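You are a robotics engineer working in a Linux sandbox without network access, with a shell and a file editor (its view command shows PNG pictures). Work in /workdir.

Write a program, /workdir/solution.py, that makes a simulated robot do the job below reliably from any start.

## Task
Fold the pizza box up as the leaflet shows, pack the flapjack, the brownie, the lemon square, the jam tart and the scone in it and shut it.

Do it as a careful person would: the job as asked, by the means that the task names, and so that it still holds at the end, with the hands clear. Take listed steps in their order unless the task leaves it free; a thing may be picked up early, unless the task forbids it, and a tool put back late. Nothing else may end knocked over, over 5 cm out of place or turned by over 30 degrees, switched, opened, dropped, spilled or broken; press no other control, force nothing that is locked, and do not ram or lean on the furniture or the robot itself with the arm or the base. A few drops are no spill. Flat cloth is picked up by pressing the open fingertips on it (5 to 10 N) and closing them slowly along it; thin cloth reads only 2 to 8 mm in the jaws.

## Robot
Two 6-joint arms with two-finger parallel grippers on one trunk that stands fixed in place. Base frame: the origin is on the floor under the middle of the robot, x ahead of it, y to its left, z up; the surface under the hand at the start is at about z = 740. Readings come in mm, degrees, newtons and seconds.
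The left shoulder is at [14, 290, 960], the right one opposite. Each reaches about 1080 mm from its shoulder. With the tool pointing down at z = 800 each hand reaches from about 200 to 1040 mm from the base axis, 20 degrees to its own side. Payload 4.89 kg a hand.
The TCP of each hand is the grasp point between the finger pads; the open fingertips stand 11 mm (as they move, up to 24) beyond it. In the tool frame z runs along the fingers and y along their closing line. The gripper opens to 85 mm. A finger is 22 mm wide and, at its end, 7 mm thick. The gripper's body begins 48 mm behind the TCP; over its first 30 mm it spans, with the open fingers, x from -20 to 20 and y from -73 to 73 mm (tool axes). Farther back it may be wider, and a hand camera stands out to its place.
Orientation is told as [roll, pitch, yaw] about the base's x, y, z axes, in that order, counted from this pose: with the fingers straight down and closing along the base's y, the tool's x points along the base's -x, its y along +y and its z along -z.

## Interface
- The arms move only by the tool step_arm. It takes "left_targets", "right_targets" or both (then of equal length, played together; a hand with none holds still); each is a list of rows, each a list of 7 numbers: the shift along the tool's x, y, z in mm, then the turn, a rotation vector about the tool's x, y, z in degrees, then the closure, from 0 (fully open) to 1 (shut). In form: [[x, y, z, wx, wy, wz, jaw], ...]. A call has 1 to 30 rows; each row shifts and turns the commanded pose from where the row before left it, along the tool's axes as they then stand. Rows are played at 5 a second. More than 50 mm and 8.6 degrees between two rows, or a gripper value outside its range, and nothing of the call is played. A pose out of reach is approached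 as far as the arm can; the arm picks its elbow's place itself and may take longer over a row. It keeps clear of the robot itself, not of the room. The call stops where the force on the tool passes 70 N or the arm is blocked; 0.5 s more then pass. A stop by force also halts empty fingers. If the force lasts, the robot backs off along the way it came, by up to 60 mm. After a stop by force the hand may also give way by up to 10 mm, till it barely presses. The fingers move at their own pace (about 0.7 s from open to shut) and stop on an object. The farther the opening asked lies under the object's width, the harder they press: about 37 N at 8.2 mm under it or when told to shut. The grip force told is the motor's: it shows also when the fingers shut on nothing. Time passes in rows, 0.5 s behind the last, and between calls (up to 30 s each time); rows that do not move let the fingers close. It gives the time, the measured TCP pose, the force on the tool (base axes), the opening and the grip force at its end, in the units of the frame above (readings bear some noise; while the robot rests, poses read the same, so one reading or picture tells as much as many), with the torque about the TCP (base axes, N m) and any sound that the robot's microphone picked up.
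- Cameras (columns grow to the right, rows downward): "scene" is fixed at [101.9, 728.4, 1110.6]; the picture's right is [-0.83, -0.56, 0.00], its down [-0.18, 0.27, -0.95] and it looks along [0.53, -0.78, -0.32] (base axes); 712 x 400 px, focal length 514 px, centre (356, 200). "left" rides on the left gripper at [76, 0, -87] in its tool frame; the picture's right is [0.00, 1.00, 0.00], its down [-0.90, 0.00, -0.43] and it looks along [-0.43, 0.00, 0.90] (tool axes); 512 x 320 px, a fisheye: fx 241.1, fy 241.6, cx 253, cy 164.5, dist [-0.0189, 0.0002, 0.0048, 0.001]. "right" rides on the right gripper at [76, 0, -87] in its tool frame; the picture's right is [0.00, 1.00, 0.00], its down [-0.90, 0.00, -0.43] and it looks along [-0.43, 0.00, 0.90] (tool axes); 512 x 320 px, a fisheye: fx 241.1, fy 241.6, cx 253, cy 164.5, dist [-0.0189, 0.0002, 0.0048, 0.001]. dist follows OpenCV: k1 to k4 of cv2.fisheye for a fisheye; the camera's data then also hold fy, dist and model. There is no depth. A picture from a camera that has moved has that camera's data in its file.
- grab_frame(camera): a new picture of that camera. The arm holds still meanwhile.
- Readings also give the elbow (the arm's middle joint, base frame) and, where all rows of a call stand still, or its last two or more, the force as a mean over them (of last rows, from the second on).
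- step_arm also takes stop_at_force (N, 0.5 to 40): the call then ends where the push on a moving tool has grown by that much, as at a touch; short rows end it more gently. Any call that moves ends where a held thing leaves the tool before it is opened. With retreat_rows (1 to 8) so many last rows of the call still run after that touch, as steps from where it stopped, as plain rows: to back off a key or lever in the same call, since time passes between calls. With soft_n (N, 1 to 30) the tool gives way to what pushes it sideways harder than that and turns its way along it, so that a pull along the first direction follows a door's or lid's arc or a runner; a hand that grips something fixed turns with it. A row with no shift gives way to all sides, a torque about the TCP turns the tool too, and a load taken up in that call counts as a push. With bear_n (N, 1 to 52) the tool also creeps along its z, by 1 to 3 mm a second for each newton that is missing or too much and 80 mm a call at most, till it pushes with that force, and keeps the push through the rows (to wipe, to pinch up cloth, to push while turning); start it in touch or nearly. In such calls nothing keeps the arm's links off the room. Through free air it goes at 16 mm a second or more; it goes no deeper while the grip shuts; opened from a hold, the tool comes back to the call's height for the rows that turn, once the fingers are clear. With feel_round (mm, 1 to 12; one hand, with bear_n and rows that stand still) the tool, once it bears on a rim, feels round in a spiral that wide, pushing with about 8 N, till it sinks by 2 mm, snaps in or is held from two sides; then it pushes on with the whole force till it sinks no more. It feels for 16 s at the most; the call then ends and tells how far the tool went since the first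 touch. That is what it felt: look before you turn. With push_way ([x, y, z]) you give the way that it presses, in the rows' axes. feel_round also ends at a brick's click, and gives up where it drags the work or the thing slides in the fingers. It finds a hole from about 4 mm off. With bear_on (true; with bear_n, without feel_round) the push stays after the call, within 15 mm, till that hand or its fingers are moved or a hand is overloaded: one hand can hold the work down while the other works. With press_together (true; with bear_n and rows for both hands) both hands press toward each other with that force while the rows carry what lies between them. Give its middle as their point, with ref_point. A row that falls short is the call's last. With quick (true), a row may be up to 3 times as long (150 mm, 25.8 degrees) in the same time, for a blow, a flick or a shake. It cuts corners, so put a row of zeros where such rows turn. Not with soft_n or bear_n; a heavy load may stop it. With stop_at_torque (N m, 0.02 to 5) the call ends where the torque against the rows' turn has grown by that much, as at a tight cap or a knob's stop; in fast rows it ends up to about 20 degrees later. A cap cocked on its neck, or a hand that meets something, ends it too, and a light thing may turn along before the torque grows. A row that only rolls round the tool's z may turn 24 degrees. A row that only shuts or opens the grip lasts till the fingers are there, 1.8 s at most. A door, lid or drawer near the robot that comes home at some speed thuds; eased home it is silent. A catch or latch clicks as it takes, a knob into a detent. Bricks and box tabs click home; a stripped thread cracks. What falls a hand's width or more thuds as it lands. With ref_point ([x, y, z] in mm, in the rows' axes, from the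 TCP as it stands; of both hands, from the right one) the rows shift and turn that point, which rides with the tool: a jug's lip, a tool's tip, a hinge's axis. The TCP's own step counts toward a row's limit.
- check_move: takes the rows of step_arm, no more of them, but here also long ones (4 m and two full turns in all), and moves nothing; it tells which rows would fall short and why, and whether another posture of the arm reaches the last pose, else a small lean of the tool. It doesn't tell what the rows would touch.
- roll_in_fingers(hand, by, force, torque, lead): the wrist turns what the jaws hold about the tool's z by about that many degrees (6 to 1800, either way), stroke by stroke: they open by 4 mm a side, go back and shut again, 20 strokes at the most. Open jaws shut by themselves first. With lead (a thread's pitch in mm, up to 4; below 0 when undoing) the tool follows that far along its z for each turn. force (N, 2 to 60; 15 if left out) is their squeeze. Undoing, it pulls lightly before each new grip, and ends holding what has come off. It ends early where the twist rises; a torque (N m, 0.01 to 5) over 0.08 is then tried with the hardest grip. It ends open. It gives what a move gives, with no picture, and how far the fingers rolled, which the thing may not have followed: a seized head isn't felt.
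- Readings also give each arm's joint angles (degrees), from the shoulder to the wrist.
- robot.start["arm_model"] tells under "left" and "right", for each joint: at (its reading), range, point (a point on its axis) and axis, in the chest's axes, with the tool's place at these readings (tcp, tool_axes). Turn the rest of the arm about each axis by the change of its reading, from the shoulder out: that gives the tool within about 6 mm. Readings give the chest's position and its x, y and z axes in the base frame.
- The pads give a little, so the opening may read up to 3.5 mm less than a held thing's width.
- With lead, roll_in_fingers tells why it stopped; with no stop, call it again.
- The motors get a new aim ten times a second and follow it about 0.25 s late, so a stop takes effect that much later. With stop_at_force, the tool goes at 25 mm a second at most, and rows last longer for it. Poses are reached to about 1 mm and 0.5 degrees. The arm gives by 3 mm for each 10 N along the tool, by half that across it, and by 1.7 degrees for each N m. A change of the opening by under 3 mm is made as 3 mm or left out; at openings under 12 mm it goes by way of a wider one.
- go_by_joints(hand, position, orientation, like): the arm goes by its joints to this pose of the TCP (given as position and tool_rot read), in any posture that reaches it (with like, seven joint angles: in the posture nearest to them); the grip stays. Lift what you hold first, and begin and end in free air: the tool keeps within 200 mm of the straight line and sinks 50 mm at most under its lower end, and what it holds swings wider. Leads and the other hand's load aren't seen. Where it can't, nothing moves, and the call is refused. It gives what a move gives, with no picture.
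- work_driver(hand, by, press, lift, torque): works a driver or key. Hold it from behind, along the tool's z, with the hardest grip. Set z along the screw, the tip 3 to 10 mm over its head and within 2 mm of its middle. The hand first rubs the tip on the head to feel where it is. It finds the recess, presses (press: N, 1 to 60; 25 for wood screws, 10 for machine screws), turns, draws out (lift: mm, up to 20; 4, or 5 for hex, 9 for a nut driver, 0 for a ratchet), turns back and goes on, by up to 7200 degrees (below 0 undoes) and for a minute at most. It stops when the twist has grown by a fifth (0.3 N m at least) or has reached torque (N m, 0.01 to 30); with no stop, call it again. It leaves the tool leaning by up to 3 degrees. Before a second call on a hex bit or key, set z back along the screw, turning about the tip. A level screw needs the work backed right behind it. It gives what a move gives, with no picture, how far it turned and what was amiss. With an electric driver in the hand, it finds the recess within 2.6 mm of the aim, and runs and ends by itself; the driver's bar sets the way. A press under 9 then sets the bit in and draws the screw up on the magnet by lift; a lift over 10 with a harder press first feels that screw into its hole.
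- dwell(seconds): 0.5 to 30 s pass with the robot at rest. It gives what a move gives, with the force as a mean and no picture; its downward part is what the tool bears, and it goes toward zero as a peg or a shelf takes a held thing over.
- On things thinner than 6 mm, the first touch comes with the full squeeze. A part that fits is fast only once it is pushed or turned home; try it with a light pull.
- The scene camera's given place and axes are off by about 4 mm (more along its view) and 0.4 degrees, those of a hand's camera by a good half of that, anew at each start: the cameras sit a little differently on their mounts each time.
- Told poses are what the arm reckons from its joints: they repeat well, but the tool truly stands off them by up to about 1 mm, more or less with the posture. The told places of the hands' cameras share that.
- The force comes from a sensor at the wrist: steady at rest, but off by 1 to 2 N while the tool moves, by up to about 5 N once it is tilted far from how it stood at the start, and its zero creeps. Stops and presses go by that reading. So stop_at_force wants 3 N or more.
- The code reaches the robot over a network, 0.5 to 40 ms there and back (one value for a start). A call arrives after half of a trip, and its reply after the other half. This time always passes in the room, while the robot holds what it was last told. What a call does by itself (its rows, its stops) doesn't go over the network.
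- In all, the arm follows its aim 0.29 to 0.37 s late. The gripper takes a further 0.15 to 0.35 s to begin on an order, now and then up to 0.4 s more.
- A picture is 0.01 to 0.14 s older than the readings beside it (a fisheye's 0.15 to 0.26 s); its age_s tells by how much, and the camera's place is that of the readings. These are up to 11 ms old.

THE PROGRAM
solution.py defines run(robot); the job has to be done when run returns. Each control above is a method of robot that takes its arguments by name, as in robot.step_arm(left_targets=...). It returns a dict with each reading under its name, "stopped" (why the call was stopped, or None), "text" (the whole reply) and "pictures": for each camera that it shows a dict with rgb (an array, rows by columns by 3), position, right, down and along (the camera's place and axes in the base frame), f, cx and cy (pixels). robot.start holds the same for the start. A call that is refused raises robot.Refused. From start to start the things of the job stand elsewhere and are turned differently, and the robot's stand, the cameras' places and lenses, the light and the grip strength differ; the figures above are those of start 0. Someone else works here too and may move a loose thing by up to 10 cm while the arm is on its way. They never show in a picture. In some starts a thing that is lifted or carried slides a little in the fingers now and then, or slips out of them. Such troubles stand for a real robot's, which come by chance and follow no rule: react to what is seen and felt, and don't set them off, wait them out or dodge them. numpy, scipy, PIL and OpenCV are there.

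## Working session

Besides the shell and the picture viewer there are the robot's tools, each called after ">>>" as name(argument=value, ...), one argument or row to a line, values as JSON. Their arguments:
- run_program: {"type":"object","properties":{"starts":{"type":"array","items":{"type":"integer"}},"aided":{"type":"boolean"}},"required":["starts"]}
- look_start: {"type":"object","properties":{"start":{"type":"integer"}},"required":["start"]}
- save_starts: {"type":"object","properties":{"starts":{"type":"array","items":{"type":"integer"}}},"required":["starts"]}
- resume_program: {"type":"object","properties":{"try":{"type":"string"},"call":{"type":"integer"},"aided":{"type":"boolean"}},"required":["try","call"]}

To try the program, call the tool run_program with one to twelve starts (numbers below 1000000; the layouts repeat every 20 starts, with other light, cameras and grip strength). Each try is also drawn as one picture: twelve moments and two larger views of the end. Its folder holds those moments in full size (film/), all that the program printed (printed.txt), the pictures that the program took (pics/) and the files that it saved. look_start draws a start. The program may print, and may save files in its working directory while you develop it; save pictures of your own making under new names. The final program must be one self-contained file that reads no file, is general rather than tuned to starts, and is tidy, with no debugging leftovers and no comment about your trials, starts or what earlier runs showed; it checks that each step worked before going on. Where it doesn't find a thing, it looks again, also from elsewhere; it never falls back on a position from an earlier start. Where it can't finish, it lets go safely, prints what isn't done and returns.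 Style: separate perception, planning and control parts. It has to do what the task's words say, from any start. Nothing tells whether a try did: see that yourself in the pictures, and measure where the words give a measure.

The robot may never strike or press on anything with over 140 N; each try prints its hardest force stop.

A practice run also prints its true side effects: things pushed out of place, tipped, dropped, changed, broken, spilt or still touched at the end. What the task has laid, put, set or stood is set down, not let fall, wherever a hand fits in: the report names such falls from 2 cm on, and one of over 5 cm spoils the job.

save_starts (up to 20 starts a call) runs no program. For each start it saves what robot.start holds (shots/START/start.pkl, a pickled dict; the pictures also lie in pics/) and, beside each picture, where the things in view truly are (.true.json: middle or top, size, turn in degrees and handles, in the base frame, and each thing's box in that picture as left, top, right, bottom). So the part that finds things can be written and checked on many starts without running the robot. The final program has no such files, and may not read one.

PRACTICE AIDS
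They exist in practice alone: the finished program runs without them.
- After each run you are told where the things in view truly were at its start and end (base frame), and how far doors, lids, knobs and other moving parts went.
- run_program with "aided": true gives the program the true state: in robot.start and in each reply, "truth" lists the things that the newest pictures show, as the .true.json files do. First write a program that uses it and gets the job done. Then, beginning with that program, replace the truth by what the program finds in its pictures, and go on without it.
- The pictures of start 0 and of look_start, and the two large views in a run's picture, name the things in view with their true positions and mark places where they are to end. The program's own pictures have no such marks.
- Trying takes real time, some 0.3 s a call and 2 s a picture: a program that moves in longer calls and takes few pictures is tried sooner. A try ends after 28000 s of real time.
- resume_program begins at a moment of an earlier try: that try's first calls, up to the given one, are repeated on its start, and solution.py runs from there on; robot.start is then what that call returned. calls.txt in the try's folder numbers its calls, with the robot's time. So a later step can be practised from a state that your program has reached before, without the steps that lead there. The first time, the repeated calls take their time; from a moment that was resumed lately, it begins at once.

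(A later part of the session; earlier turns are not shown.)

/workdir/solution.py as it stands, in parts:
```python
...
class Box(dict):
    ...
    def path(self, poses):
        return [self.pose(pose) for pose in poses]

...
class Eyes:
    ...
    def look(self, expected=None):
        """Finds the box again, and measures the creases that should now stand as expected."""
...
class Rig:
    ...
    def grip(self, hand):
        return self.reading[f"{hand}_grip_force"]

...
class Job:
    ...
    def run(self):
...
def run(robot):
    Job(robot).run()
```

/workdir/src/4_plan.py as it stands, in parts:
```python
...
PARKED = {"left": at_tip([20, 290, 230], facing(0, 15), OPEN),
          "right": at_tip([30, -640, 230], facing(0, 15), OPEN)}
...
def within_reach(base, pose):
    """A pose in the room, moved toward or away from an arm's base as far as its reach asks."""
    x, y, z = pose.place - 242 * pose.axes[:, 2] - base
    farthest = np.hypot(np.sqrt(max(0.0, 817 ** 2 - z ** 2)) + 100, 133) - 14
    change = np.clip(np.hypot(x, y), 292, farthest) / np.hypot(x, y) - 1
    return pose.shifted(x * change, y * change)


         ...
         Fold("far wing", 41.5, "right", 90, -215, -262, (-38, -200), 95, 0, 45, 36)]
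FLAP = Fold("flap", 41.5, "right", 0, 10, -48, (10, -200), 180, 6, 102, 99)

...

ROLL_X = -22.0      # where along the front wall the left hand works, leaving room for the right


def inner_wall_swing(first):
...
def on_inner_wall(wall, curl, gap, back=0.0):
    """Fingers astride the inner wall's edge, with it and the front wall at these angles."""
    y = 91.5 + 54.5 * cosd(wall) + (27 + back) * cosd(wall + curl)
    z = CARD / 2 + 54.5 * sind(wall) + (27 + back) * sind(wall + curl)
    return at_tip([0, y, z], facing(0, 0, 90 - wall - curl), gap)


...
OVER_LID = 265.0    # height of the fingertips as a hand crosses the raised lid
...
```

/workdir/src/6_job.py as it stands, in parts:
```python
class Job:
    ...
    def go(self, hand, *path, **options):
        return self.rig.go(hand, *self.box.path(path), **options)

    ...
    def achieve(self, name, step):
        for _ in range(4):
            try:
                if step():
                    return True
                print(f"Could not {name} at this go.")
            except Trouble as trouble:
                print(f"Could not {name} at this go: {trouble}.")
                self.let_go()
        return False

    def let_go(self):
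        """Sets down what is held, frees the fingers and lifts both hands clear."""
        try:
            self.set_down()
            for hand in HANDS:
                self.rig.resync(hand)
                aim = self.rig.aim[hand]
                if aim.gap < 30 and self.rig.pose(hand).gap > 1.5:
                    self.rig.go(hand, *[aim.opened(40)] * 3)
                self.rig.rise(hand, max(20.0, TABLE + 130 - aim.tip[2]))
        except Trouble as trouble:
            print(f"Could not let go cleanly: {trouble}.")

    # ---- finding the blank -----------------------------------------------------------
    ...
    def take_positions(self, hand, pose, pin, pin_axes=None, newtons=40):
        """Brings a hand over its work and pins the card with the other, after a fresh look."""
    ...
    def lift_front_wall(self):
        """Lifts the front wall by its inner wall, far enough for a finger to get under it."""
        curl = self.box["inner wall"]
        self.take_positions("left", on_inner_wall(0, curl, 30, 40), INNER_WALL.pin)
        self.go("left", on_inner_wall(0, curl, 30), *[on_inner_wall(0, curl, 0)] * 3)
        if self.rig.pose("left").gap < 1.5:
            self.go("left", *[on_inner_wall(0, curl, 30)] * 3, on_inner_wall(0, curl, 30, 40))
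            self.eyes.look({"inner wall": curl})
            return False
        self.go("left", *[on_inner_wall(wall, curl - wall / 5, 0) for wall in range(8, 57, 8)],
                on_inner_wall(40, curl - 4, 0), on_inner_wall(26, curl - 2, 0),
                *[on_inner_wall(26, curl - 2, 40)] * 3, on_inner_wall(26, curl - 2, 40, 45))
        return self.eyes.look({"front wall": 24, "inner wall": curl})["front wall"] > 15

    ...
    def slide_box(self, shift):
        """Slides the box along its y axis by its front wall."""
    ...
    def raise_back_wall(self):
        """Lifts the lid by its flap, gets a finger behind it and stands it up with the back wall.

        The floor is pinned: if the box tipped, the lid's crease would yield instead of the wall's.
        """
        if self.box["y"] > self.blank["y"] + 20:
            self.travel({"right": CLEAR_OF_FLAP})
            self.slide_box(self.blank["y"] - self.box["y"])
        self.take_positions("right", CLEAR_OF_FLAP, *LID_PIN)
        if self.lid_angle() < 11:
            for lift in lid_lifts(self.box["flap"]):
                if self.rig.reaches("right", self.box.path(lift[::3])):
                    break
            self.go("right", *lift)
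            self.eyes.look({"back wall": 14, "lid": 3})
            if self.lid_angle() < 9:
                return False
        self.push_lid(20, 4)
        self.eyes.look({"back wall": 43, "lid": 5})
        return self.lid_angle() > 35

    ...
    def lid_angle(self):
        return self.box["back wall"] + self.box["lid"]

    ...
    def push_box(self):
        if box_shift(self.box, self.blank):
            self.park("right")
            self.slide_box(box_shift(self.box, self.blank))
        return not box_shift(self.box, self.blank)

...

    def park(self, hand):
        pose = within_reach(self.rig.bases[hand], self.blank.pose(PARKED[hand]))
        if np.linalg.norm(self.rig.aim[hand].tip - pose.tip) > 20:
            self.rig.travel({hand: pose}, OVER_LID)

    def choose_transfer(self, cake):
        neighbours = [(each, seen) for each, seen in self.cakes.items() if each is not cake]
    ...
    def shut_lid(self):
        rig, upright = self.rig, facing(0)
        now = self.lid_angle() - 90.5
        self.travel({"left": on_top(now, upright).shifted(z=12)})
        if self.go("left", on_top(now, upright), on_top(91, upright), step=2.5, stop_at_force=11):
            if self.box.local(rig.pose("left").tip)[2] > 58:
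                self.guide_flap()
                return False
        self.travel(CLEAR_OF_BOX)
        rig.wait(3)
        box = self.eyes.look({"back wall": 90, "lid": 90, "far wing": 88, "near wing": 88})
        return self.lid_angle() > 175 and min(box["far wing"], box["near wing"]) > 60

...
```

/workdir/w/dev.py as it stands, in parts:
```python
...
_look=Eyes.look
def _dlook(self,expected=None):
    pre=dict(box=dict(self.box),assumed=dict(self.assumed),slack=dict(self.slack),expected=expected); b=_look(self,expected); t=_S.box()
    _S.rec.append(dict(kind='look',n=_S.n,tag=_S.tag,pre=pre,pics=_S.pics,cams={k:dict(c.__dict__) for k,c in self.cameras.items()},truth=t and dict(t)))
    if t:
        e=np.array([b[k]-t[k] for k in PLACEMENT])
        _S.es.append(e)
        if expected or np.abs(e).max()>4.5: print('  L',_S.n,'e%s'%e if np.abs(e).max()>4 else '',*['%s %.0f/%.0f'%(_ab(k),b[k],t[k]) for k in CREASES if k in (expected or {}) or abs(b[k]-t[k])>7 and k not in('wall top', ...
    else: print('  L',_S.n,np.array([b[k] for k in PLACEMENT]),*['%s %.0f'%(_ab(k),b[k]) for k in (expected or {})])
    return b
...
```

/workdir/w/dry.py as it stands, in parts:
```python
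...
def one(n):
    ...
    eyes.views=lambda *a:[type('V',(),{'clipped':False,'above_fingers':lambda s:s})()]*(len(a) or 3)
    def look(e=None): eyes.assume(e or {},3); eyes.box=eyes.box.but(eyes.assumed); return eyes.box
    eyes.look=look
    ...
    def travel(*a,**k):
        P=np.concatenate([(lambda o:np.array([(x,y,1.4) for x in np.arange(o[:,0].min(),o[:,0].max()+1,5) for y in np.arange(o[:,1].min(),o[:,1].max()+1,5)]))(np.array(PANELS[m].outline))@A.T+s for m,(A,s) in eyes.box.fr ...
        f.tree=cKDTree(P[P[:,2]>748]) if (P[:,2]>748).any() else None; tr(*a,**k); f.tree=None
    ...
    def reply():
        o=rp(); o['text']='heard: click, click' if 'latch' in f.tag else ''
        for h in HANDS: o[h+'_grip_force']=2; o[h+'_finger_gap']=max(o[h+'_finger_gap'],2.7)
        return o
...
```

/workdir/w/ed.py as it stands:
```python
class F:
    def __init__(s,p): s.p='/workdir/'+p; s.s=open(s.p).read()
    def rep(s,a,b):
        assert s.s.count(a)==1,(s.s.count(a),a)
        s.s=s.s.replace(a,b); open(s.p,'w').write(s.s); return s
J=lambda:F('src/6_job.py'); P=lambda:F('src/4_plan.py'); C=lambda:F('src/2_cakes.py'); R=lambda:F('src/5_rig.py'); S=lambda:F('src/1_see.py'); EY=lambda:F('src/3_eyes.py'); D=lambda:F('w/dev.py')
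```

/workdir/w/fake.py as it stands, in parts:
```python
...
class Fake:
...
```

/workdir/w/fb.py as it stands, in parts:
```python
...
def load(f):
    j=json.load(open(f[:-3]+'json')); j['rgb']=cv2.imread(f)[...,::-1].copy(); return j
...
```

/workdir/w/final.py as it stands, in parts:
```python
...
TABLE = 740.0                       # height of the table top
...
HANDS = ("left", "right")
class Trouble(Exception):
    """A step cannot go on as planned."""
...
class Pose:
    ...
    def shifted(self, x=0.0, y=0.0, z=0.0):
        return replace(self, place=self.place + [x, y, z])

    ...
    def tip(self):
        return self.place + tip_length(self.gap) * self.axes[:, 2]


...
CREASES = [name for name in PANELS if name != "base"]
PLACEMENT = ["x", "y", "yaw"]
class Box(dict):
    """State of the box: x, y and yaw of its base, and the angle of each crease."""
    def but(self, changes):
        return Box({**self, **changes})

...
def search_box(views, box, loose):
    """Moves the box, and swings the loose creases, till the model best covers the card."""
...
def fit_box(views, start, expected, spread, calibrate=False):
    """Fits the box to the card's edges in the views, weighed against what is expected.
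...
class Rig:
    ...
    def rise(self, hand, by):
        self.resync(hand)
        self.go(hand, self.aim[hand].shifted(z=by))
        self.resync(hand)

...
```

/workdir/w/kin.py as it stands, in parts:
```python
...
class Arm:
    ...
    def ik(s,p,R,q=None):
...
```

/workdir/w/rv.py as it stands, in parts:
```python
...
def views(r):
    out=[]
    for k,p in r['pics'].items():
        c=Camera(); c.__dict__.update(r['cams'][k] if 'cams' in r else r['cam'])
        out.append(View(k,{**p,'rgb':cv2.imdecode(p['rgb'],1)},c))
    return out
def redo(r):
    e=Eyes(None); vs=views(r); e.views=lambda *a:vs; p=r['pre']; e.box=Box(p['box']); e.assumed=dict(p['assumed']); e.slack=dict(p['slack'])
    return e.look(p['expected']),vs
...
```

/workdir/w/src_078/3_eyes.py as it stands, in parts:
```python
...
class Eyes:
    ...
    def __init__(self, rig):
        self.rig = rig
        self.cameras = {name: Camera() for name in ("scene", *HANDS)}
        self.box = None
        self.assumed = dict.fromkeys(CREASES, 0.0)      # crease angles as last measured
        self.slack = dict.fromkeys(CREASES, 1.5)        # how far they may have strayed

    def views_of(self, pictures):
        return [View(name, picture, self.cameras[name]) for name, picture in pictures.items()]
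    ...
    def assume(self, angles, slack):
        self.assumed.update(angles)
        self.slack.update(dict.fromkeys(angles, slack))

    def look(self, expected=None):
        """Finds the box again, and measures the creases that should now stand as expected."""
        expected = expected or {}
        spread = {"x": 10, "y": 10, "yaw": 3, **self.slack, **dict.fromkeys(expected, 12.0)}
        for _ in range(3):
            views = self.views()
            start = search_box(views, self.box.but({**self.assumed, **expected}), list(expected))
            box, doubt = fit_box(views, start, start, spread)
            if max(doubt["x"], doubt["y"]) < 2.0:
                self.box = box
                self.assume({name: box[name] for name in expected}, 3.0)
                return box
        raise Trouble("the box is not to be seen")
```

View /workdir/runs/079_start1008/film.png

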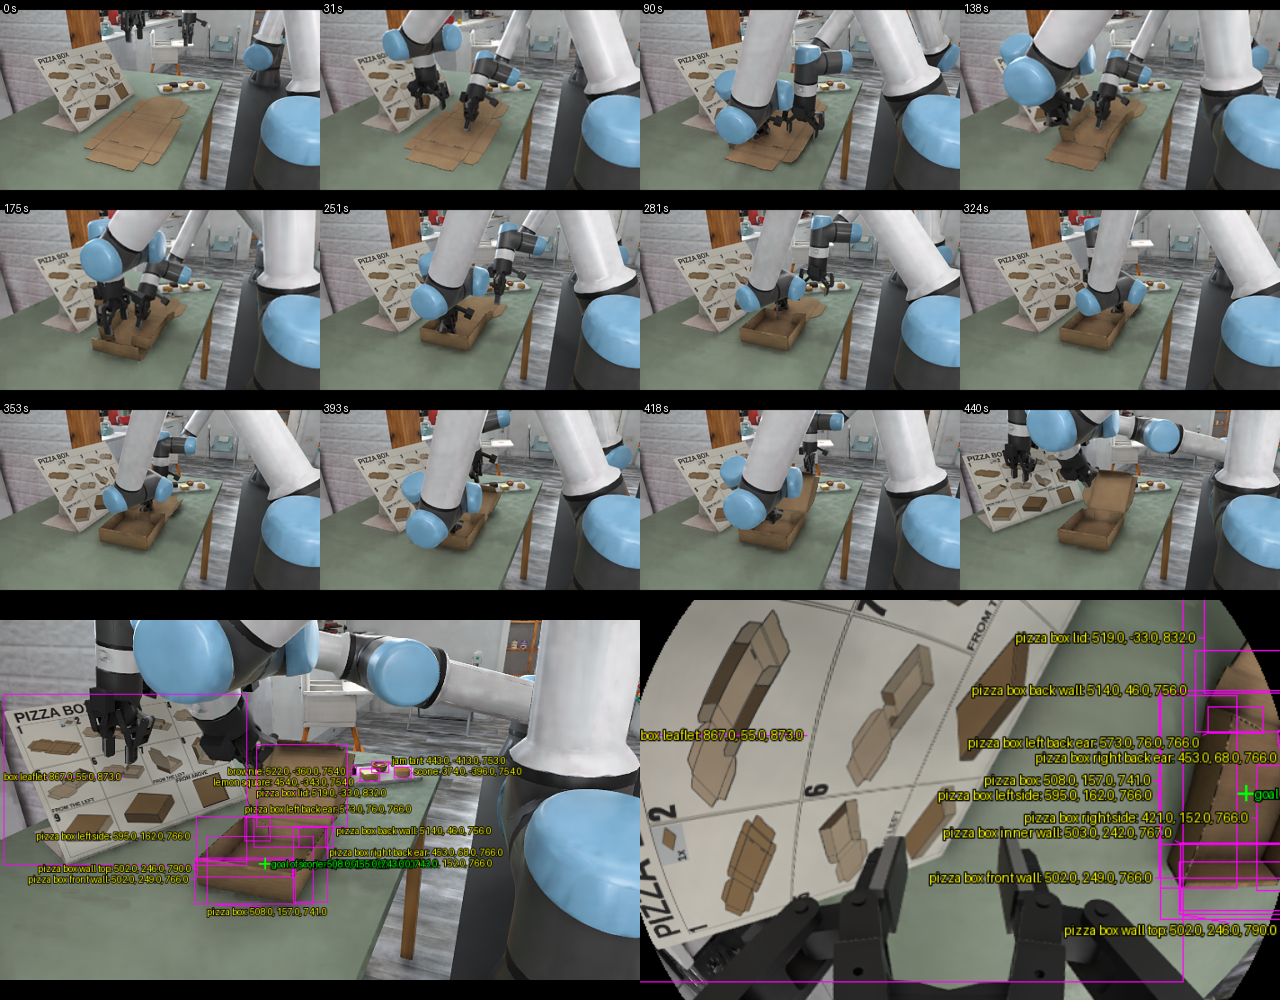

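```bash
cd /workdir/runs/079_start1008/pics; ls *.png | tail -36 | tr '\n' ' '; python3 - <<'E'
import cv2,glob,numpy as np
fs=sorted(glob.glob('*.png'))[-30:]
rows=[]
for i in (0,3,6,9,27):
    rows.append(np.hstack([cv2.putText(cv2.resize(cv2.imread(f),(426,266)),f,(5,15),0,.5,(0,255,255)) for f in fs[i:i+3]]))
cv2.imwrite('/workdir/w/t.png',np.vstack(rows))
E
cat /workdir/w/rv.py; cat /workdir/w/pe.py | head -50
```

```text
289_scene.png 290_left.png 291_right.png 296_scene.png 297_left.png 298_right.png 302_scene.png 303_left.png 304_right.png 309_scene.png 310_left.png 311_right.png 316_scene.png 317_left.png 318_right.png 323_scene.png 324_left.png 325_right.png 327_scene.png 328_left.png 329_right.png 331_scene.png 332_left.png 333_right.png 339_scene.png 340_left.png 341_right.png 343_scene.png 344_left.png 345_right.png 347_scene.png 348_left.png 349_right.png 354_scene.png 355_left.png 356_right.png """rv.py RUN n [n..]: draw truth (green) / estimate (red) model over the pictures of looks"""
import sys,pickle,glob,numpy as np,cv2
exec(open('/workdir/w/final.py').read())
def load(run): return pickle.load(open(glob.glob('/workdir/runs/%s*'%run)[0]+'/rec.pkl','rb'))
def views(r):
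    out=[]
    for k,p in r['pics'].items():
        c=Camera(); c.__dict__.update(r['cams'][k] if 'cams' in r else r['cam'])
        out.append(View(k,{**p,'rgb':cv2.imdecode(p['rgb'],1)},c))
    return out
def redo(r):
    e=Eyes(None); vs=views(r); e.views=lambda *a:vs; p=r['pre']; e.box=Box(p['box']); e.assumed=dict(p['assumed']); e.slack=dict(p['slack'])
    return e.look(p['expected']),vs
def over(v,boxes):
    im=np.clip(v.rgb,0,255).astype(np.uint8)[...,::-1].copy()
    for b,c in boxes:
        for f in faces_of(b): cv2.polylines(im,[np.round(np.clip(v.project(f),-3000,3000)*16).astype(np.int32)],True,c,1,cv2.LINE_AA,4)
    return cv2.resize(im,(round(im.shape[1]*320/im.shape[0]),320))
if __name__=='__main__':
    rec=load(sys.argv[1]); rows=[]
    for n in map(int,sys.argv[2:]):
        r=[r for r in rec if r['n']==n and r['kind']=='look'][0]; b,vs=redo(r)
        print(n,{k:round(b[k],1) for k in r['pre']['expected'] or {}})
        rows.append(np.hstack([over(v,[(b,(0,0,255))]) for v in vs]))
    cv2.imwrite('t.png',np.vstack(rows))
from pc import *
import collections
from multiprocessing import Pool
def one(run):
  S=collections.defaultdict(list); out=[]
  for r in cakerecs(run):
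    if not r['truth'] or r['args'][2]==14 or (run.endswith('110') and r['n']>400): continue
    v=r['view']; k=r['cake']; s=find_cake(v,k,*r['args'][1:]); c=np.array(r['truth']['centre'],float); q=v.project(c); vis=30<q[0]<480 and 20<q[1]<185 and np.abs(c-r['args'][1])[:2].max()<r['args'][2]
    if s is None:
        if vis: out.append('%d%s%s:MISS'%(r['n'],r['name'][0].upper(),k.name[0]))
        continue
    e=np.abs(s.place-c)[:2].max(); y=0 if k.round else abs(wrap(s.yaw-r['truth']['yaw'],k.symmetry))
    if e>4.5 or y>6: out.append('%d%s:%.0f/%.0f|%d'%(r['n'],k.name[0],e,y,100*s.score))
    else: S[k.name[0]].append(s.score)
  return run[-3:]+' '+' '.join('%s%d'%(k,100*min(v)) for k,v in S.items())+' | '+' '.join(out)
runs=[d.split('/')[-2] for p in sys.argv[1:] for d in sorted(glob.glob('/workdir/runs/%s*/rec.pkl'%p))]
print(*Pool(2).map(one,runs),sep='\n')
```

View /workdir/w/t.png

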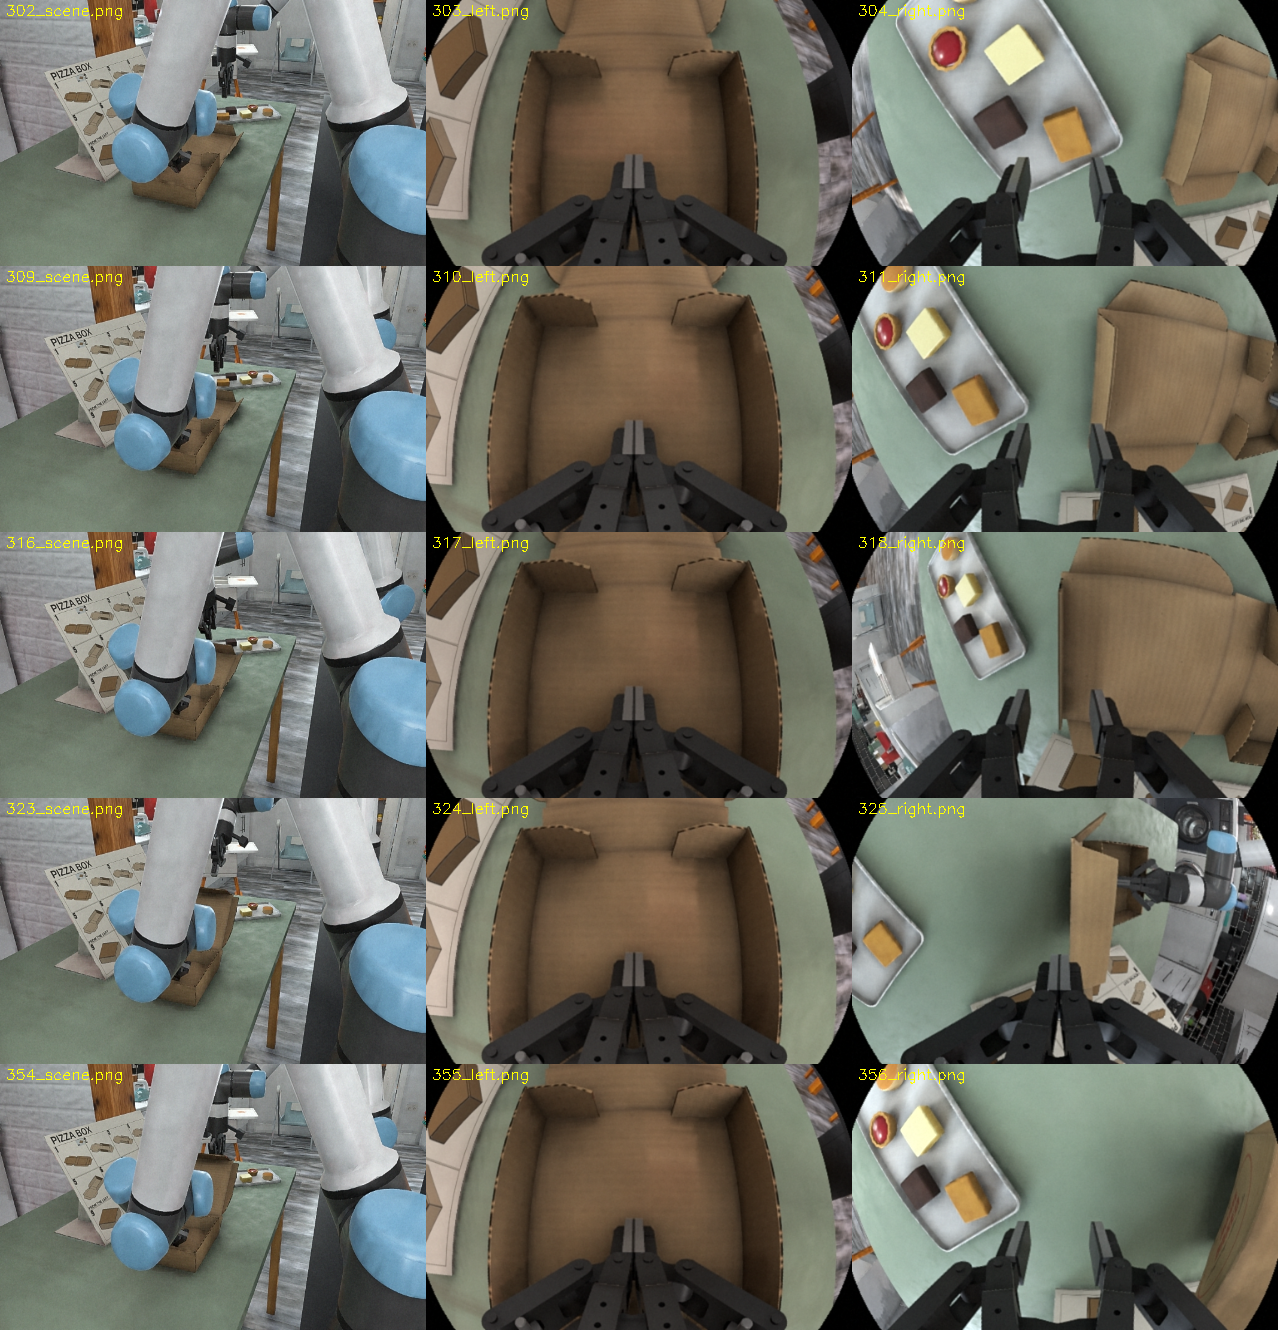

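```bash
cd /workdir/w; cat ../runs/079_start1008/pics/325_right.json; echo; ls ../runs/079_start1008/pics/*.png | head -8; sed -n 1,60p fake.py
```

```text
{"position": [446.6, -219.7, 1015.1], "right": [-0.0258, 0.7639, 0.6449], "down": [0.9121, -0.2461, 0.328], "along": [0.4092, 0.5966, -0.6904], "f": 241.1, "cx": 253.0, "cy": 164.5, "fy": 241.6, "dist": [-0.0189, 0.0002, 0.0048, 0.001], "model": "fisheye", "age_s": 0.192}
../runs/079_start1008/pics/000_left.png
../runs/079_start1008/pics/000_right.png
../runs/079_start1008/pics/000_scene.png
../runs/079_start1008/pics/002_scene.png
../runs/079_start1008/pics/003_left.png
../runs/079_start1008/pics/004_right.png
../runs/079_start1008/pics/007_scene.png
../runs/079_start1008/pics/008_left.png
import numpy as np,pickle,json,glob,sys,io,contextlib
from scipy.spatial.transform import Rotation as Rot
from kin import *
R0=np.diag([-1.,1.,-1.])
class Fake:
    class Refused(Exception): pass
    def __init__(s,n):
        d=pickle.load(open(f'/workdir/shots/{n}/start.pkl','rb')); s.d=d
        s.T={t['name']:t for f in glob.glob(f'/workdir/shots/{n}/pics/*.true.json') for t in json.load(open(f))['things']}
        s.box=s.T['pizza box']['centre']; s.arm={h:Arm(d['arm_model'][h],np.array(d['chest position'])) for h in ('left','right')}
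        s.cmd={h:(np.array(d[h+'_position']),Rot.from_euler('xyz',d[h+'_tool_rot'],degrees=True).as_matrix()@R0) for h in s.arm}
        s.gap={h:85.3 for h in s.arm}; s.t=0; s.C={h:s.arm[h].caps(s.arm[h].q,85.3)[0] for h in s.arm}; s.start=s.reply(); s.tag='start'; s.W={}
    def reply(s):
        o={'stopped':None,'text':'clock','clock':s.t,'truth':list(s.T.values()),'pictures':s.d['pictures'],'arm_model':s.d['arm_model']}
        for h in s.arm:
            o[h+'_position']=list(s.cmd[h][0]); o[h+'_tool_rot']=list(Rot.from_matrix(s.cmd[h][1]@R0).as_euler('xyz',degrees=True)); o[h+'_finger_gap']=s.gap[h]; o[h+'_ft_force']=[0,0,0]
            q=s.arm[h].q; o[h+'_joint angles']=[q[0],q[1],0,*q[2:]]
        return o
    def note(s,k,v,w=''):
        k=(s.tag,k)
        if k not in s.W or v<s.W[k][0]: s.W[k]=(v,w)
    def grab_frame(s,camera): return s.reply()
    def dwell(s,seconds): s.t+=seconds; return s.reply()
    def step_arm(s,left_targets=None,right_targets=None,**k):
        rows={h:r for h,r in (('left',left_targets),('right',right_targets)) if r}; lim=3 if k.get('quick') else 1
        for i in range(len(list(rows.values())[0])):
            for h,r in rows.items():
                p,R=s.cmd[h]; r=np.array(r[i]); assert np.linalg.norm(r[:3])<=50*lim and np.linalg.norm(r[3:6])<=8.6*lim
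                s.cmd[h]=(p+R@r[:3],R@Rot.from_rotvec(r[3:6],degrees=True).as_matrix()); s.gap[h]=85.3*(1-r[6]); A=s.arm[h]
                q0=A.q; A.q,e=A.ik(*s.cmd[h]); 
                if e>2 and not s.__dict__.get('bad'): s.bad=1; print('IKFAIL',s.tag,h,(s.cmd[h][0]-s.box).round(),s.cmd[h][1][:,2].round(2),q0.round(),file=sys.stderr)
                s.C[h],W=A.caps(A.q,s.gap[h]); s.note('ik',1.5-e,h)
                s.note('radius',np.linalg.norm((W-A.P[0])[:2])-280,h); s.note('elbow',A.q[2]-20,h); s.note('wrist',min(A.q[4],180-A.q[4])-15,h); s.note('j7',170-abs(A.q[5]),h)
                s.note('leaflet',*leaflet(s.C[h],s.box))
                s.note('table',*min((min(a[2],b[2])-r-740,n) for n,(a,b,r) in s.C[h].items() if n[:3] not in('pad','bas','lin')))
            s.note('arms',*clear(s.C['left'],s.C['right'])); s.t+=.2
        s.t+=.5
        return s.reply()
if __name__=='__main__':
    src=open('/workdir/solution.py').read(); ns={}; exec(src,ns)
    starts=[int(a) for a in sys.argv[1:]] or [0,1,4,7,9,14,17,18]; W={}
    for n in starts:
        f=Fake(n); ns['stage']=lambda t,f=f:setattr(f,'tag',t)
        with contextlib.redirect_stdout(io.StringIO()): ns['run'](f)
        for k,v in f.W.items():
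            if k not in W or v[0]<W[k][0]: W[k]=(*v,n)
    print('time',round(f.t))
    lim={'ik':0,'radius':0,'elbow':0,'wrist':0,'j7':0,'leaflet':10,'table':15,'arms':25}
    for tag in dict.fromkeys(k[0] for k in W):
        print(tag,'|',' | '.join('%s %.0f %s s%d'%(k[1],*v) for k,v in W.items() if k[0]==tag and v[0]<lim[k[1]]))
```

```bash
cd /workdir/w; cat > rp.py <<'E'
"""rp.py RUNDIRGLOB: replay a final-build run on its recorded pictures; writes rec.pkl of the looks (no truth)"""
import sys,os,cv2
from fake import *
def one(d):
    ns={}; exec(open(d+'/solution.py').read(),ns); n=int(d.split('start')[-1])
    f=Fake(n%20); f.start['chest position']=f.d['chest position']; f.note=lambda *a:None; f.bad=1
    def cm(**k):
        (h,rows),=k.items(); h=h[:-8]; A=f.arm[h]; j=A.q.copy(); p,R=f.cmd[h]
        for r in rows:
            r=np.array(r); n_=int(max(np.linalg.norm(r[:3])/50,np.linalg.norm(r[3:6])/10))+1
            for t in np.arange(1,n_+1)/n_: j,e=A.ik(p+R@r[:3]*t,R@Rot.from_rotvec(r[3:6]*t,degrees=True).as_matrix(),j)
            p,R=p+R@r[:3],R@Rot.from_rotvec(r[3:6],degrees=True).as_matrix()
            if e>1 or j[2]<12: return {'text':'short'}
        return {'text':''}
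    f.check_move=cm; rp=f.reply
    def reply():
        o=rp(); o['text']='heard: click, click' if 'latch' in f.tag else ''
        for h in f.arm: o[h+'_grip_force']=2; o[h+'_finger_gap']=max(o[h+'_finger_gap'],2.7)
        return o
    f.reply=reply
    files=[p for p in sorted(glob.glob(d+'/pics/*.png')) if '/000_' not in p]; rec=[]; S={}
    job=ns['Job'](f)
    def pictures(names):
        out={}
        for k in names:
            if not files or not files[0].endswith(k+'.png'): raise StopIteration
            p=files.pop(0); out[k]={**json.load(open(p[:-3]+'json')),'rgb':cv2.imread(p)[...,::-1].copy()}; S['n']=int(os.path.basename(p)[:3])
        S['pics']={k:{**v,'rgb':cv2.imencode('.png',v['rgb'])[1]} for k,v in out.items()}; S.setdefault('first',(S['n'],S['pics'])); return out
    job.rig.pictures=pictures; e=job.eyes; look=e.look
    def lk(expected=None):
        S.pop('first',None); r=dict(kind='look',tag=f.tag,pre=dict(box=dict(e.box),assumed=dict(e.assumed),slack=dict(e.slack),expected=expected),cams={k:dict(c.__dict__) for k,c in e.cameras.items()},truth=None,got=None)
        try: b=look(expected); r['got']=dict(b); return b
        finally:
            if 'first' in S: r['n'],r['pics']=S['first']; rec.append(r)
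    e.look=lk; ach=job.achieve
    def achieve(name,step): f.tag=name; return ach(name,step)
    job.achieve=achieve
    out=io.StringIO()
    with contextlib.redirect_stdout(out):
        try: job.run()
        except StopIteration: print('pictures out of step at',f.tag,S['n'])
    pickle.dump(rec,open(d+'/rec.pkl','wb')); return d[-9:]+' %d looks, %d left: '%(len(rec),len(files))+out.getvalue()[:200]
if __name__=='__main__':
    from multiprocessing import Pool
    print(*Pool(2).map(one,sorted(glob.glob('/workdir/runs/'+sys.argv[1]+'*'))),sep='')
E
nproc; OMP_NUM_THREADS=1 timeout 570 python3 rp.py 079_start1008; python3 - <<'E'
import pickle
rec=pickle.load(open('/workdir/runs/079_start1008/rec.pkl','rb'))
for r in rec[-8:]:
    g=r['got']; print(r['n'],r['tag'],r['pre']['expected'],g and {k:round(g[k],1) for k in ('x','y','yaw','back wall','lid')})
E
```

```text
2
start1008 45 looks, 0 left: Could not lift the front wall at this go.
pictures out of step at crease the flap 356

304 crease the near wing {'near wing': 45} {'x': np.float64(505.1), 'y': np.float64(155.1), 'yaw': np.float64(2.3), 'back wall': np.float64(-0.5), 'lid': np.float64(0.2)}
311 crease the far wing None {'x': np.float64(505.3), 'y': np.float64(155.1), 'yaw': np.float64(2.4), 'back wall': np.float64(-0.7), 'lid': np.float64(0.1)}
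318 crease the far wing None {'x': np.float64(505.7), 'y': np.float64(155.2), 'yaw': np.float64(2.3), 'back wall': np.float64(3.6), 'lid': np.float64(2.0)}
325 crease the far wing None {'x': np.float64(505.7), 'y': np.float64(156.0), 'yaw': np.float64(2.3), 'back wall': np.float64(0.0), 'lid': np.float64(0.0)}
329 crease the far wing {'far wing': 45} {'x': np.float64(505.7), 'y': np.float64(156.1), 'yaw': np.float64(2.3), 'back wall': np.float64(-0.0), 'lid': np.float64(-0.0)}
333 make room for a finger before the flap None {'x': np.float64(505.6), 'y': np.float64(156.1), 'yaw': np.float64(2.3), 'back wall': np.float64(-0.0), 'lid': np.float64(-0.1)}
341 make room for a finger before the flap None {'x': np.float64(499.5), 'y': np.float64(216.6), 'yaw': np.float64(8.5), 'back wall': np.float64(0.1), 'lid': np.float64(0.3)}
345 crease the flap None {'x': np.float64(510.4), 'y': np.float64(146.7), 'yaw': np.float64(92.4), 'back wall': np.float64(0.2), 'lid': np.float64(0.0)}
```

```bash
cd /workdir/w; python3 - <<'E'
from ed import *
F('/workdir/w/rp.py').rep("    job=ns['Job'](f)\n","    job=ns['Job'](f); job.rig.hold_down=lambda h,p,n:job.rig.go(h,p)\n")
E
OMP_NUM_THREADS=1 timeout 570 python3 rp.py 079_start1008; python3 - <<'E'
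import pickle
rec=pickle.load(open('/workdir/runs/079_start1008/rec.pkl','rb'))
for r in rec[-8:]:
    g=r['got']; print(r['n'],r['tag'],r['pre']['expected'],g and [round(float(g[k]),1) for k in ('x','y','yaw','back wall','lid')])
E
```

```text
start1008 45 looks, 0 left: Could not lift the front wall at this go.
pictures out of step at crease the flap 356

304 crease the near wing {'near wing': 45} [505.1, 155.1, 2.3, -0.5, 0.2]
311 crease the far wing None [505.3, 155.1, 2.4, -0.7, 0.1]
318 crease the far wing None [505.7, 155.2, 2.3, 3.6, 2.0]
325 crease the far wing None [505.7, 156.0, 2.3, 0.0, 0.0]
329 crease the far wing {'far wing': 45} [505.7, 156.1, 2.3, -0.0, -0.0]
333 make room for a finger before the flap None [505.6, 156.1, 2.3, -0.0, -0.1]
341 make room for a finger before the flap None [499.5, 216.6, 8.5, 0.1, 0.3]
345 crease the flap None [510.4, 146.7, 92.4, 0.2, 0.0]Traceback (most recent call last):
  File "<stdin>", line 2, in <module>
  File "/workdir/w/ed.py", line 2, in __init__
    def __init__(s,p): s.p='/workdir/'+p; s.s=open(s.p).read()
                                              ~~~~^^^^^
FileNotFoundError: [Errno 2] No such file or directory: '/workdir//workdir/w/rp.py'
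```

```bash
cd /workdir/w; python3 - <<'E'
from ed import *
F('w/rp.py').rep("    job=ns['Job'](f)\n","    job=ns['Job'](f); job.rig.hold_down=lambda h,p,n:job.rig.go(h,p)\n")
E
OMP_NUM_THREADS=1 timeout 570 python3 rp.py 079_start1008; python3 - <<'E'
import pickle
rec=pickle.load(open('/workdir/runs/079_start1008/rec.pkl','rb'))
for r in rec[-8:]:
    g=r['got']; print(r['n'],r['tag'],r['pre']['expected'],g and [round(float(g[k]),1) for k in ('x','y','yaw','back wall','lid')])
E
```

```text
start1008 43 looks, 0 left: Could not raise the back wall at this go: the box is not to be seen.
pictures out of step at raise the back wall 356

291 crease the flap None [505.2, 155.0, 2.3, 0.1, 0.6]
298 crease the flap {'flap': 102} [505.5, 152.4, 2.3, -0.9, 0.9]
304 raise the back wall None [505.1, 154.9, 2.2, -0.7, 0.1]
311 raise the back wall None [505.4, 153.8, 2.3, -0.5, -0.9]
318 raise the back wall {'back wall': 14, 'lid': 3} [505.8, 155.0, 2.4, 11.4, 0.9]
325 raise the back wall {'back wall': 43, 'lid': 5} None
341 raise the back wall None [505.6, 163.5, 2.4, 18.1, 3.8]
356 raise the back wall None [510.3, 146.3, 92.3, 6.7, -0.2]
```

```bash
cd /workdir/w; cat > ls.py <<'E'
"""ls.py RUNGLOB..: statistics of the looks"""
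import sys,glob,pickle,collections
from rv import *
from multiprocessing import Pool
def one(d):
    out=[]; cnt=collections.Counter()
    for r in pickle.load(open(d,'rb')):
        if r['kind']!='look': continue
        p=r['pre']; ex=p['expected'] or {}; vs=views(r); b0=Box(p['box']).but({**p['assumed'],**ex})
        spread={"x":10,"y":10,"yaw":3,**p['slack'],**dict.fromkeys(ex,12.)}
        st=search_box(vs,b0,list(ex)); b,db=fit_box(vs,st,st,spread); t=r['truth']; cnt[r['tag']]+=1
        out.append(dict(run=d.split('/')[-2],n=r['n'],tag=r['tag'],ex=','.join(ex),i=cnt[r['tag']],doubt=[db[k] for k in PLACEMENT],search=[st[k]-b0[k] for k in PLACEMENT],jump=[b[k]-b0[k] for k in PLACEMENT],err=t and [b[k]-t[k] for k in PLACEMENT],true=t and [t[k]-b0[k] for k in PLACEMENT]))
    return out
if __name__=='__main__':
    ds=[d for p in sys.argv[2:] for d in sorted(glob.glob('/workdir/runs/%s*/rec.pkl'%p))]
    pickle.dump(sum(Pool(2).map(one,ds,1),[]),open(sys.argv[1],'wb'))
E
export OMP_NUM_THREADS=1; (time python3 rp.py 079) 2>&1 | cut -c1-150 | head -30
```

```text
start1000 49 looks, 28 left: pictures out of step at see that all cakes lie in the box 467
start1001 56 looks, 0 left: The box is folded, packed and shut.
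start1002 56 looks, 0 left: The box is folded, packed and shut.
start1003 57 looks, 0 left: The box is folded, packed and shut.
start1004 54 looks, 0 left: The box is folded, packed and shut.
start1005 62 looks, 0 left: Could not crease the flap at this go.
The box is folded, packed and shut.
start1006 50 looks, 20 left: pictures out of step at see that all cakes lie in the box 475
start1007 54 looks, 0 left: The box is folded, packed and shut.
start1008 43 looks, 0 left: Could not raise the back wall at this go: the box is not to be seen.
pictures out of step at raise the back wall 356
start1009 56 looks, 0 left: The box is folded, packed and shut.


real	2m22.506s
user	3m29.973s
sys	0m4.986s
```

```bash
cd /workdir/w; export OMP_NUM_THREADS=1; time python3 ls.py ls1.pkl 077 078 079; cat > lr.py <<'E'
import sys,pickle,collections,numpy as np
np.set_printoptions(precision=1,suppress=True)
L=pickle.load(open(sys.argv[1],'rb')); G=collections.defaultdict(list)
for l in L: G[(l['tag'][:22],l['ex'][:14])].append(l)
for k,ls in G.items():
    m=lambda f:np.abs([l[f] for l in ls if l[f] is not None] or [[0,0,0]]).max(0)
    print('%-22s %-14s %3d'%(*k,len(ls)),'doubt',m('doubt'),'search',m('search').astype(int),'jump',m('jump').round().astype(int),'err',m('err').round().astype(int))
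E
python3 lr.py ls1.pkl
```

```text
fold the far side up                   66 doubt [0.2 1.4 0.1] search [0 6 0] jump [1 6 1] err [2 5 0]
fold the far side up   far side        22 doubt [0.3 0.7 0.1] search [0 0 0] jump [1 3 0] err [2 2 1]
fold the near side up                  66 doubt [0.2 1.7 0.1] search [6 6 4] jump [4 2 1] err [3 4 1]
fold the near side up  near side       22 doubt [0.3 0.5 0.1] search [0 0 0] jump [2 2 0] err [2 2 0]
turn the far front ear                 44 doubt [0.4 0.3 0.1] search [0 0 2] jump [1 2 0] err [3 2 0]
turn the far front ear far front ear,  22 doubt [0.3 0.2 0.1] search [0 0 2] jump [1 1 0] err [2 2 1]
turn the near front ea                 22 doubt [0.2 0.5 0.1] search [0 0 1] jump [2 2 0] err [4 2 1]
turn the near front ea near front ear  22 doubt [0.2 0.3 0.1] search [6 6 1] jump [1 2 0] err [4 1 1]
crease the inner wall                  44 doubt [0.3 0.3 0.1] search [0 0 0] jump [2 3 0] err [3 2 1]
crease the inner wall  inner wall      22 doubt [0.2 0.2 0.1] search [0 0 0] jump [1 2 1] err [2 3 1]
lift the front wall                    22 doubt [0.3 0.2 0.1] search [0 0 0] jump [1 2 0] err [2 3 0]
lift the front wall    front wall,inn  22 doubt [0.4 0.8 0.2] search [0 6 0] jump [2 7 0] err [2 8 1]
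roll the front wall ov                 24 doubt [0.3 0.6 0.1] search [0 6 2] jump [1 8 0] err [2 3 1]
turn the far back ear                  44 doubt [0.4 0.4 0.1] search [0 0 0] jump [1 2 1] err [2 3 1]
turn the far back ear  far back ear,f  22 doubt [0.5 0.4 0.1] search [0 0 0] jump [1 1 0] err [3 3 1]
turn the near back ear                 22 doubt [0.2 0.4 0.1] search [0 0 0] jump [1 1 0] err [3 3 1]
turn the near back ear near back ear,  22 doubt [0.2 0.4 0.1] search [0 0 0] jump [1 1 0] err [3 3 1]
crease the near wing                   66 doubt [0.5 0.3 0.1] search [6 0 0] jump [5 2 0] err [3 3 1]
crease the near wing   near wing       28 doubt [0.5 0.4 0.1] search [0 0 0] jump [2 1 1] err [3 3 1]
crease the far wing                    66 doubt [0.5 0.3 0.1] search [0 6 0] jump [4 3 1] err [4 3 1]
crease the far wing    far wing        22 doubt [0.4 0.3 0.1] search [6 0 0] jump [2 1 0] err [3 3 1]
make room for a finger                 48 doubt [0.4 0.2 0.1] search [0 0 0] jump [2 2 0] err [3 3 1]
crease the flap                        48 doubt [0.5 0.2 0.1] search [ 0 30  0] jump [ 2 31  0] err [3 3 1]
crease the flap        flap            26 doubt [0.2 0.3 0.1] search [ 0 30  0] jump [ 2 33  0] err [3 2 0]
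raise the back wall                    48 doubt [0.5 2.3 0.2] search [ 0 30 84] jump [ 5 26 90] err [2 3 1]
raise the back wall    back wall,lid   43 doubt [0.6 2.6 0.1] search [ 0 24  2] jump [ 6 16  0] err [5 9 1]
push the box to where                  26 doubt [0.4 0.2 0.2] search [ 6 12  2] jump [ 4 16  1] err [3 3 1]
bend the lid over                      21 doubt [0.4 0.1 0.1] search [6 6 2] jump [5 6 0] err [3 3 0]
bend the lid over      back wall,lid,  21 doubt [0.4 0.2 0.1] search [0 0 2] jump [2 3 0] err [3 3 1]
pack the flapjack                      21 doubt [0.4 0.4 0.2] search [0 0 0] jump [1 1 0] err [3 3 0]
pack the brownie                       21 doubt [0.5 0.4 0.2] search [0 0 0] jump [0 0 0] err [3 3 0]
pack the lemon square                  21 doubt [0.4 0.4 0.2] search [0 0 0] jump [0 0 0] err [3 3 0]
pack the jam tart                      21 doubt [0.4 0.4 0.2] search [0 0 0] jump [0 0 0] err [3 3 0]
pack the scone                         22 doubt [0.4 0.4 0.2] search [0 0 0] jump [0 0 0] err [3 3 0]
see that all cakes lie                 18 doubt [0.4 0.4 0.2] search [0 0 0] jump [1 1 0] err [3 3 0]
tuck the wings in      back wall,lid,  36 doubt [0.5 0.5 0.1] search [0 6 2] jump [1 2 0] err [3 4 1]
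tuck the wings in      back wall,lid   36 doubt [0.2 0.5 0.1] search [ 0 12  6] jump [3 5 2] err [3 3 1]
press the lid shut     back wall,lid,  19 doubt [0.4 0.2 0.1] search [0 0 0] jump [2 2 0] err [3 3 1]
real	1m49.553s
user	3m14.400s
sys	0m3.718s
```

```bash
cd /workdir/w; cat > th.py <<'E'
import sys,glob,pickle,collections
from rv import *
from multiprocessing import Pool
def one(d):
    out=[]
    for r in pickle.load(open(d,'rb')):
        if r['kind']!='look' or not r['pre']['expected']: continue
        ex=r['pre']['expected']
        try: b=r.get('got') or redo(r)[0]
        except Trouble: continue
        key=r['tag'][:20]+'|'+','.join('%s'%_ab(k) for k in ex)+(str(ex['back wall']) if ex.get('back wall') in(14,43,90) else '')
        for k in ex: out.append((key,_ab(k),b[k]))
        if 'lid' in ex: out.append((key,'sum',b['lid']+b['back wall']))
    return out
def _ab(k): return ''.join(w[0] for w in k.split()).upper()
ds=[d for p in sys.argv[1:] for d in sorted(glob.glob('/workdir/runs/%s*/rec.pkl'%p)) if '1005' not in d]
G=collections.defaultdict(lambda:collections.defaultdict(list))
for o in Pool(2).map(one,ds,1):
    for key,k,v in o: G[key][k].append(v)
for key,g in G.items(): print(key,*['%s %s'%(k,'/'.join('%.0f'%x for x in (*np.sort(v)[:2],np.median(v),max(v)))) for k,v in g.items()],len(v:=list(g.values())[0]))
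E
OMP_NUM_THREADS=1 python3 th.py 074 076 077 078 079
```

```text
fold the far side up|FS FS 83/83/84/85 21
fold the near side u|NS NS 83/83/84/87 21
turn the far front e|FFE,FS FFE 79/80/84/86 FS 76/77/78/81 21
turn the near front |NFE,NS NFE 76/78/84/90 NS 76/76/79/80 21
crease the inner wal|IW IW 87/87/87/90 21
lift the front wall|FW,IW FW 18/18/20/24 IW 84/84/86/93 21
turn the far back ea|FBE,FS FBE 94/94/95/98 FS 84/84/86/87 21
turn the near back e|NBE,NS NBE 90/90/90/90 NS 86/87/89/89 21
crease the near wing|NW NW 40/41/44/47 27
crease the far wing|FW FW 45/46/47/50 21
crease the flap|F F 99/99/101/102 22
raise the back wall|BW,L14 BW 8/8/11/15 L -3/-3/4/7 sum 12/12/15/17 21
raise the back wall|BW,L43 BW 17/21/33/46 L -0/-0/13/31 sum 42/46/47/49 20
bend the lid over|BW,L,FW,NW BW 38/38/40/42 L 29/30/33/37 FW 35/35/37/41 NW 37/38/41/43 sum 70/70/73/75 20
tuck the wings in|BW,L,FW,NW BW 29/31/41/44 L 28/28/30/43 FW 34/35/37/46 NW 32/35/41/47 sum 69/70/72/77 34
tuck the wings in|BW,L BW 67/67/69/73 L 49/50/53/55 sum 120/120/123/124 17
tuck the wings in|BW,L90 BW 88/89/90/91 L 68/70/72/74 sum 158/160/162/163 17
press the lid shut|BW,L,FW,NW90 BW 87/88/89/90 L 85/88/89/91 FW 88/88/88/89 NW 80/80/88/88 sum 173/176/178/179 18
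```

```bash
cd /workdir/w; python3 - <<'E'
from ed import *
EY().rep('''        self.slack = dict.fromkeys(CREASES, 1.5)        # how far they may have strayed
''','''        self.slack = dict.fromkeys(CREASES, 1.5)        # how far they may have strayed
        self.unmeasured = {}                            # likely angles of those that have been moved since
''')
s=open('/workdir/src/3_eyes.py').read()
i=s.index('    def look(self')
s=s[:i]+'''    def look(self, expected=None, leeway=25.0):
        """Finds the box again, and measures the creases that should now stand as expected.

        A close view can mislead, so a fit beyond `leeway` from the last one is not trusted.
        """
        loose = self.unmeasured = {**(expected or {}), **self.unmeasured}
        spread = {"x": 10, "y": 10, "yaw": 3, **self.slack, **dict.fromkeys(loose, 12.0)}
        for _ in range(2):
            views = self.views()
            start = search_box(views, self.box.but({**self.assumed, **loose}), list(loose))
            box, doubt = fit_box(views, start, start, spread)
            change = max(np.linalg.norm(box.origin - self.box.origin), 3 * abs(box["yaw"] - self.box["yaw"]))
            if max(doubt["x"], doubt["y"]) < 3.5 and change < leeway:
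                self.box, self.unmeasured = box, {}
                self.assume({name: box[name] for name in loose}, 3.0)
                return box
        raise Trouble("the box is not to be seen where it was")


'''
open('/workdir/src/3_eyes.py','w').write(s)
J().rep('''        for _ in range(4):
            try:
                if step():
                    return True
                print(f"Could not {name} at this go.")
            except Trouble as trouble:
                print(f"Could not {name} at this go: {trouble}.")
                self.let_go()
        return False
''','''        """Goes at a step till it has worked. After trouble it first takes stock of the box."""
        troubled = False
        for _ in range(4):
            try:
                if troubled and self.blank:
                    self.look_over({crease: self.box[crease] for crease in ("back wall", "lid")})
                troubled = False
                if step():
                    return True
                print(f"Could not {name} at this go.")
            except Trouble as trouble:
                print(f"Could not {name} at this go: {trouble}.")
                self.let_go()
                troubled = True
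        return False
''')
J().rep('''                self.rig.rise(hand, max(20.0, TABLE + 130 - aim.tip[2]))
        except Trouble as trouble:
            print(f"Could not let go cleanly: {trouble}.")
''','''                lifted = self.rig.aim[hand].shifted(z=max(20.0, TABLE + 130 - aim.tip[2]))
                self.rig.go(hand, within_reach(self.rig.bases[hand], lifted))
        except Trouble as trouble:
            print(f"Could not let go cleanly: {trouble}.")

    def park(self, *hands):
        poses = {hand: within_reach(self.rig.bases[hand], self.blank.pose(PARKED[hand])) for hand in hands}
        self.rig.travel({hand: pose for hand, pose in poses.items()
                         if np.linalg.norm(self.rig.aim[hand].tip - pose.tip) > 20}, OVER_LID)

    def look_over(self, expected=None):
        """Looks at the box with both hands out of the way. So it is found even if it has been moved."""
        self.park(*HANDS)
        self.eyes.look(expected, leeway=140)
''')
J().rep('''    def park(self, hand):
        pose = within_reach(self.rig.bases[hand], self.blank.pose(PARKED[hand]))
        if np.linalg.norm(self.rig.aim[hand].tip - pose.tip) > 20:
            self.rig.travel({hand: pose}, OVER_LID)

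''','')
J().rep('''        for hand in HANDS:
            self.park(hand)
        self.eyes.look()
''','''        self.look_over()
''')
J().rep('''        self.eyes.look({"back wall": 43, "lid": 5})
''','''        self.look_over({"back wall": 43, "lid": 5})
''')
J().rep('''            self.park("right")
            self.slide_box(box_shift''','''            self.slide_box(box_shift''')
J().rep('''        curl = self.box["inner wall"]
        self.take_positions("left", on_inner_wall(0, curl, 30, 40)''','''        if self.box["front wall"] > FRONT_WALL_AJAR:
            return True
        curl = self.box["inner wall"]
        self.take_positions("left", on_inner_wall(0, curl, 30, 40)''')
J().rep('''"inner wall": curl})["front wall"] > 15''','''"inner wall": curl})["front wall"] > FRONT_WALL_AJAR''')
P().rep('''ROLL_X = -22.0      # where along the front wall the left hand works, leaving room for the right
''','''ROLL_X = -22.0          # where along the front wall the left hand works, leaving room for the right
FRONT_WALL_AJAR = 12.0  # from this angle on a fingertip gets under it
''')
P().rep("180, 6, 102, 99)","180, 6, 102, 96)")
J().rep("self.lid_angle() > 175 and","self.lid_angle() > 173 and")
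E
sed -i 's/def look(e=None): /def look(e=None,leeway=0): /' dry.py; sed -i 's/def lk(expected=None):/def lk(expected=None,**kw):/; s/b=look(expected);/b=look(expected,**kw);/' rp.py
python3 - <<'E'
from ed import *
D().rep("def _dlook(self,expected=None):\n    pre=dict(box=dict(self.box),assumed=dict(self.assumed),slack=dict(self.slack),expected=expected); b=_look(self,expected);","def _dlook(self,expected=None,**kw):\n    expected={**(expected or {}),**self.unmeasured}; pre=dict(box=dict(self.box),assumed=dict(self.assumed),slack=dict(self.slack),expected=expected); b=_look(self,expected,**kw);")
E
./build.sh final; OMP_NUM_THREADS=1 python3 dry.py 2>&1 | tail -n +21 | cut -c1-220
```

```text
1659 solution.py
raise the back wall | arms 27 w2/w3  L[ 3 22 15] R[   0 -200  184] s1 | card 2 lbody[ 3. 22. 15.] s0
pack the flapjack | leaflet 2 palm s12
pack the brownie | card 4 rlink1[49. 32. 27.] s0
pack the lemon square | card 4 rlink1[-44.  30.  27.] s17
pack the jam tart | card 2 rlink-1[  52. -132.   27.] s9
pack the scone | card 1 rlink-1[-43. -34.  27.] s4
tuck the wings in | card -8 rlink1[-70. -46. 156.] s7
press the lid shut | card -0 lpad1[  4. -54. 118.] s9
```

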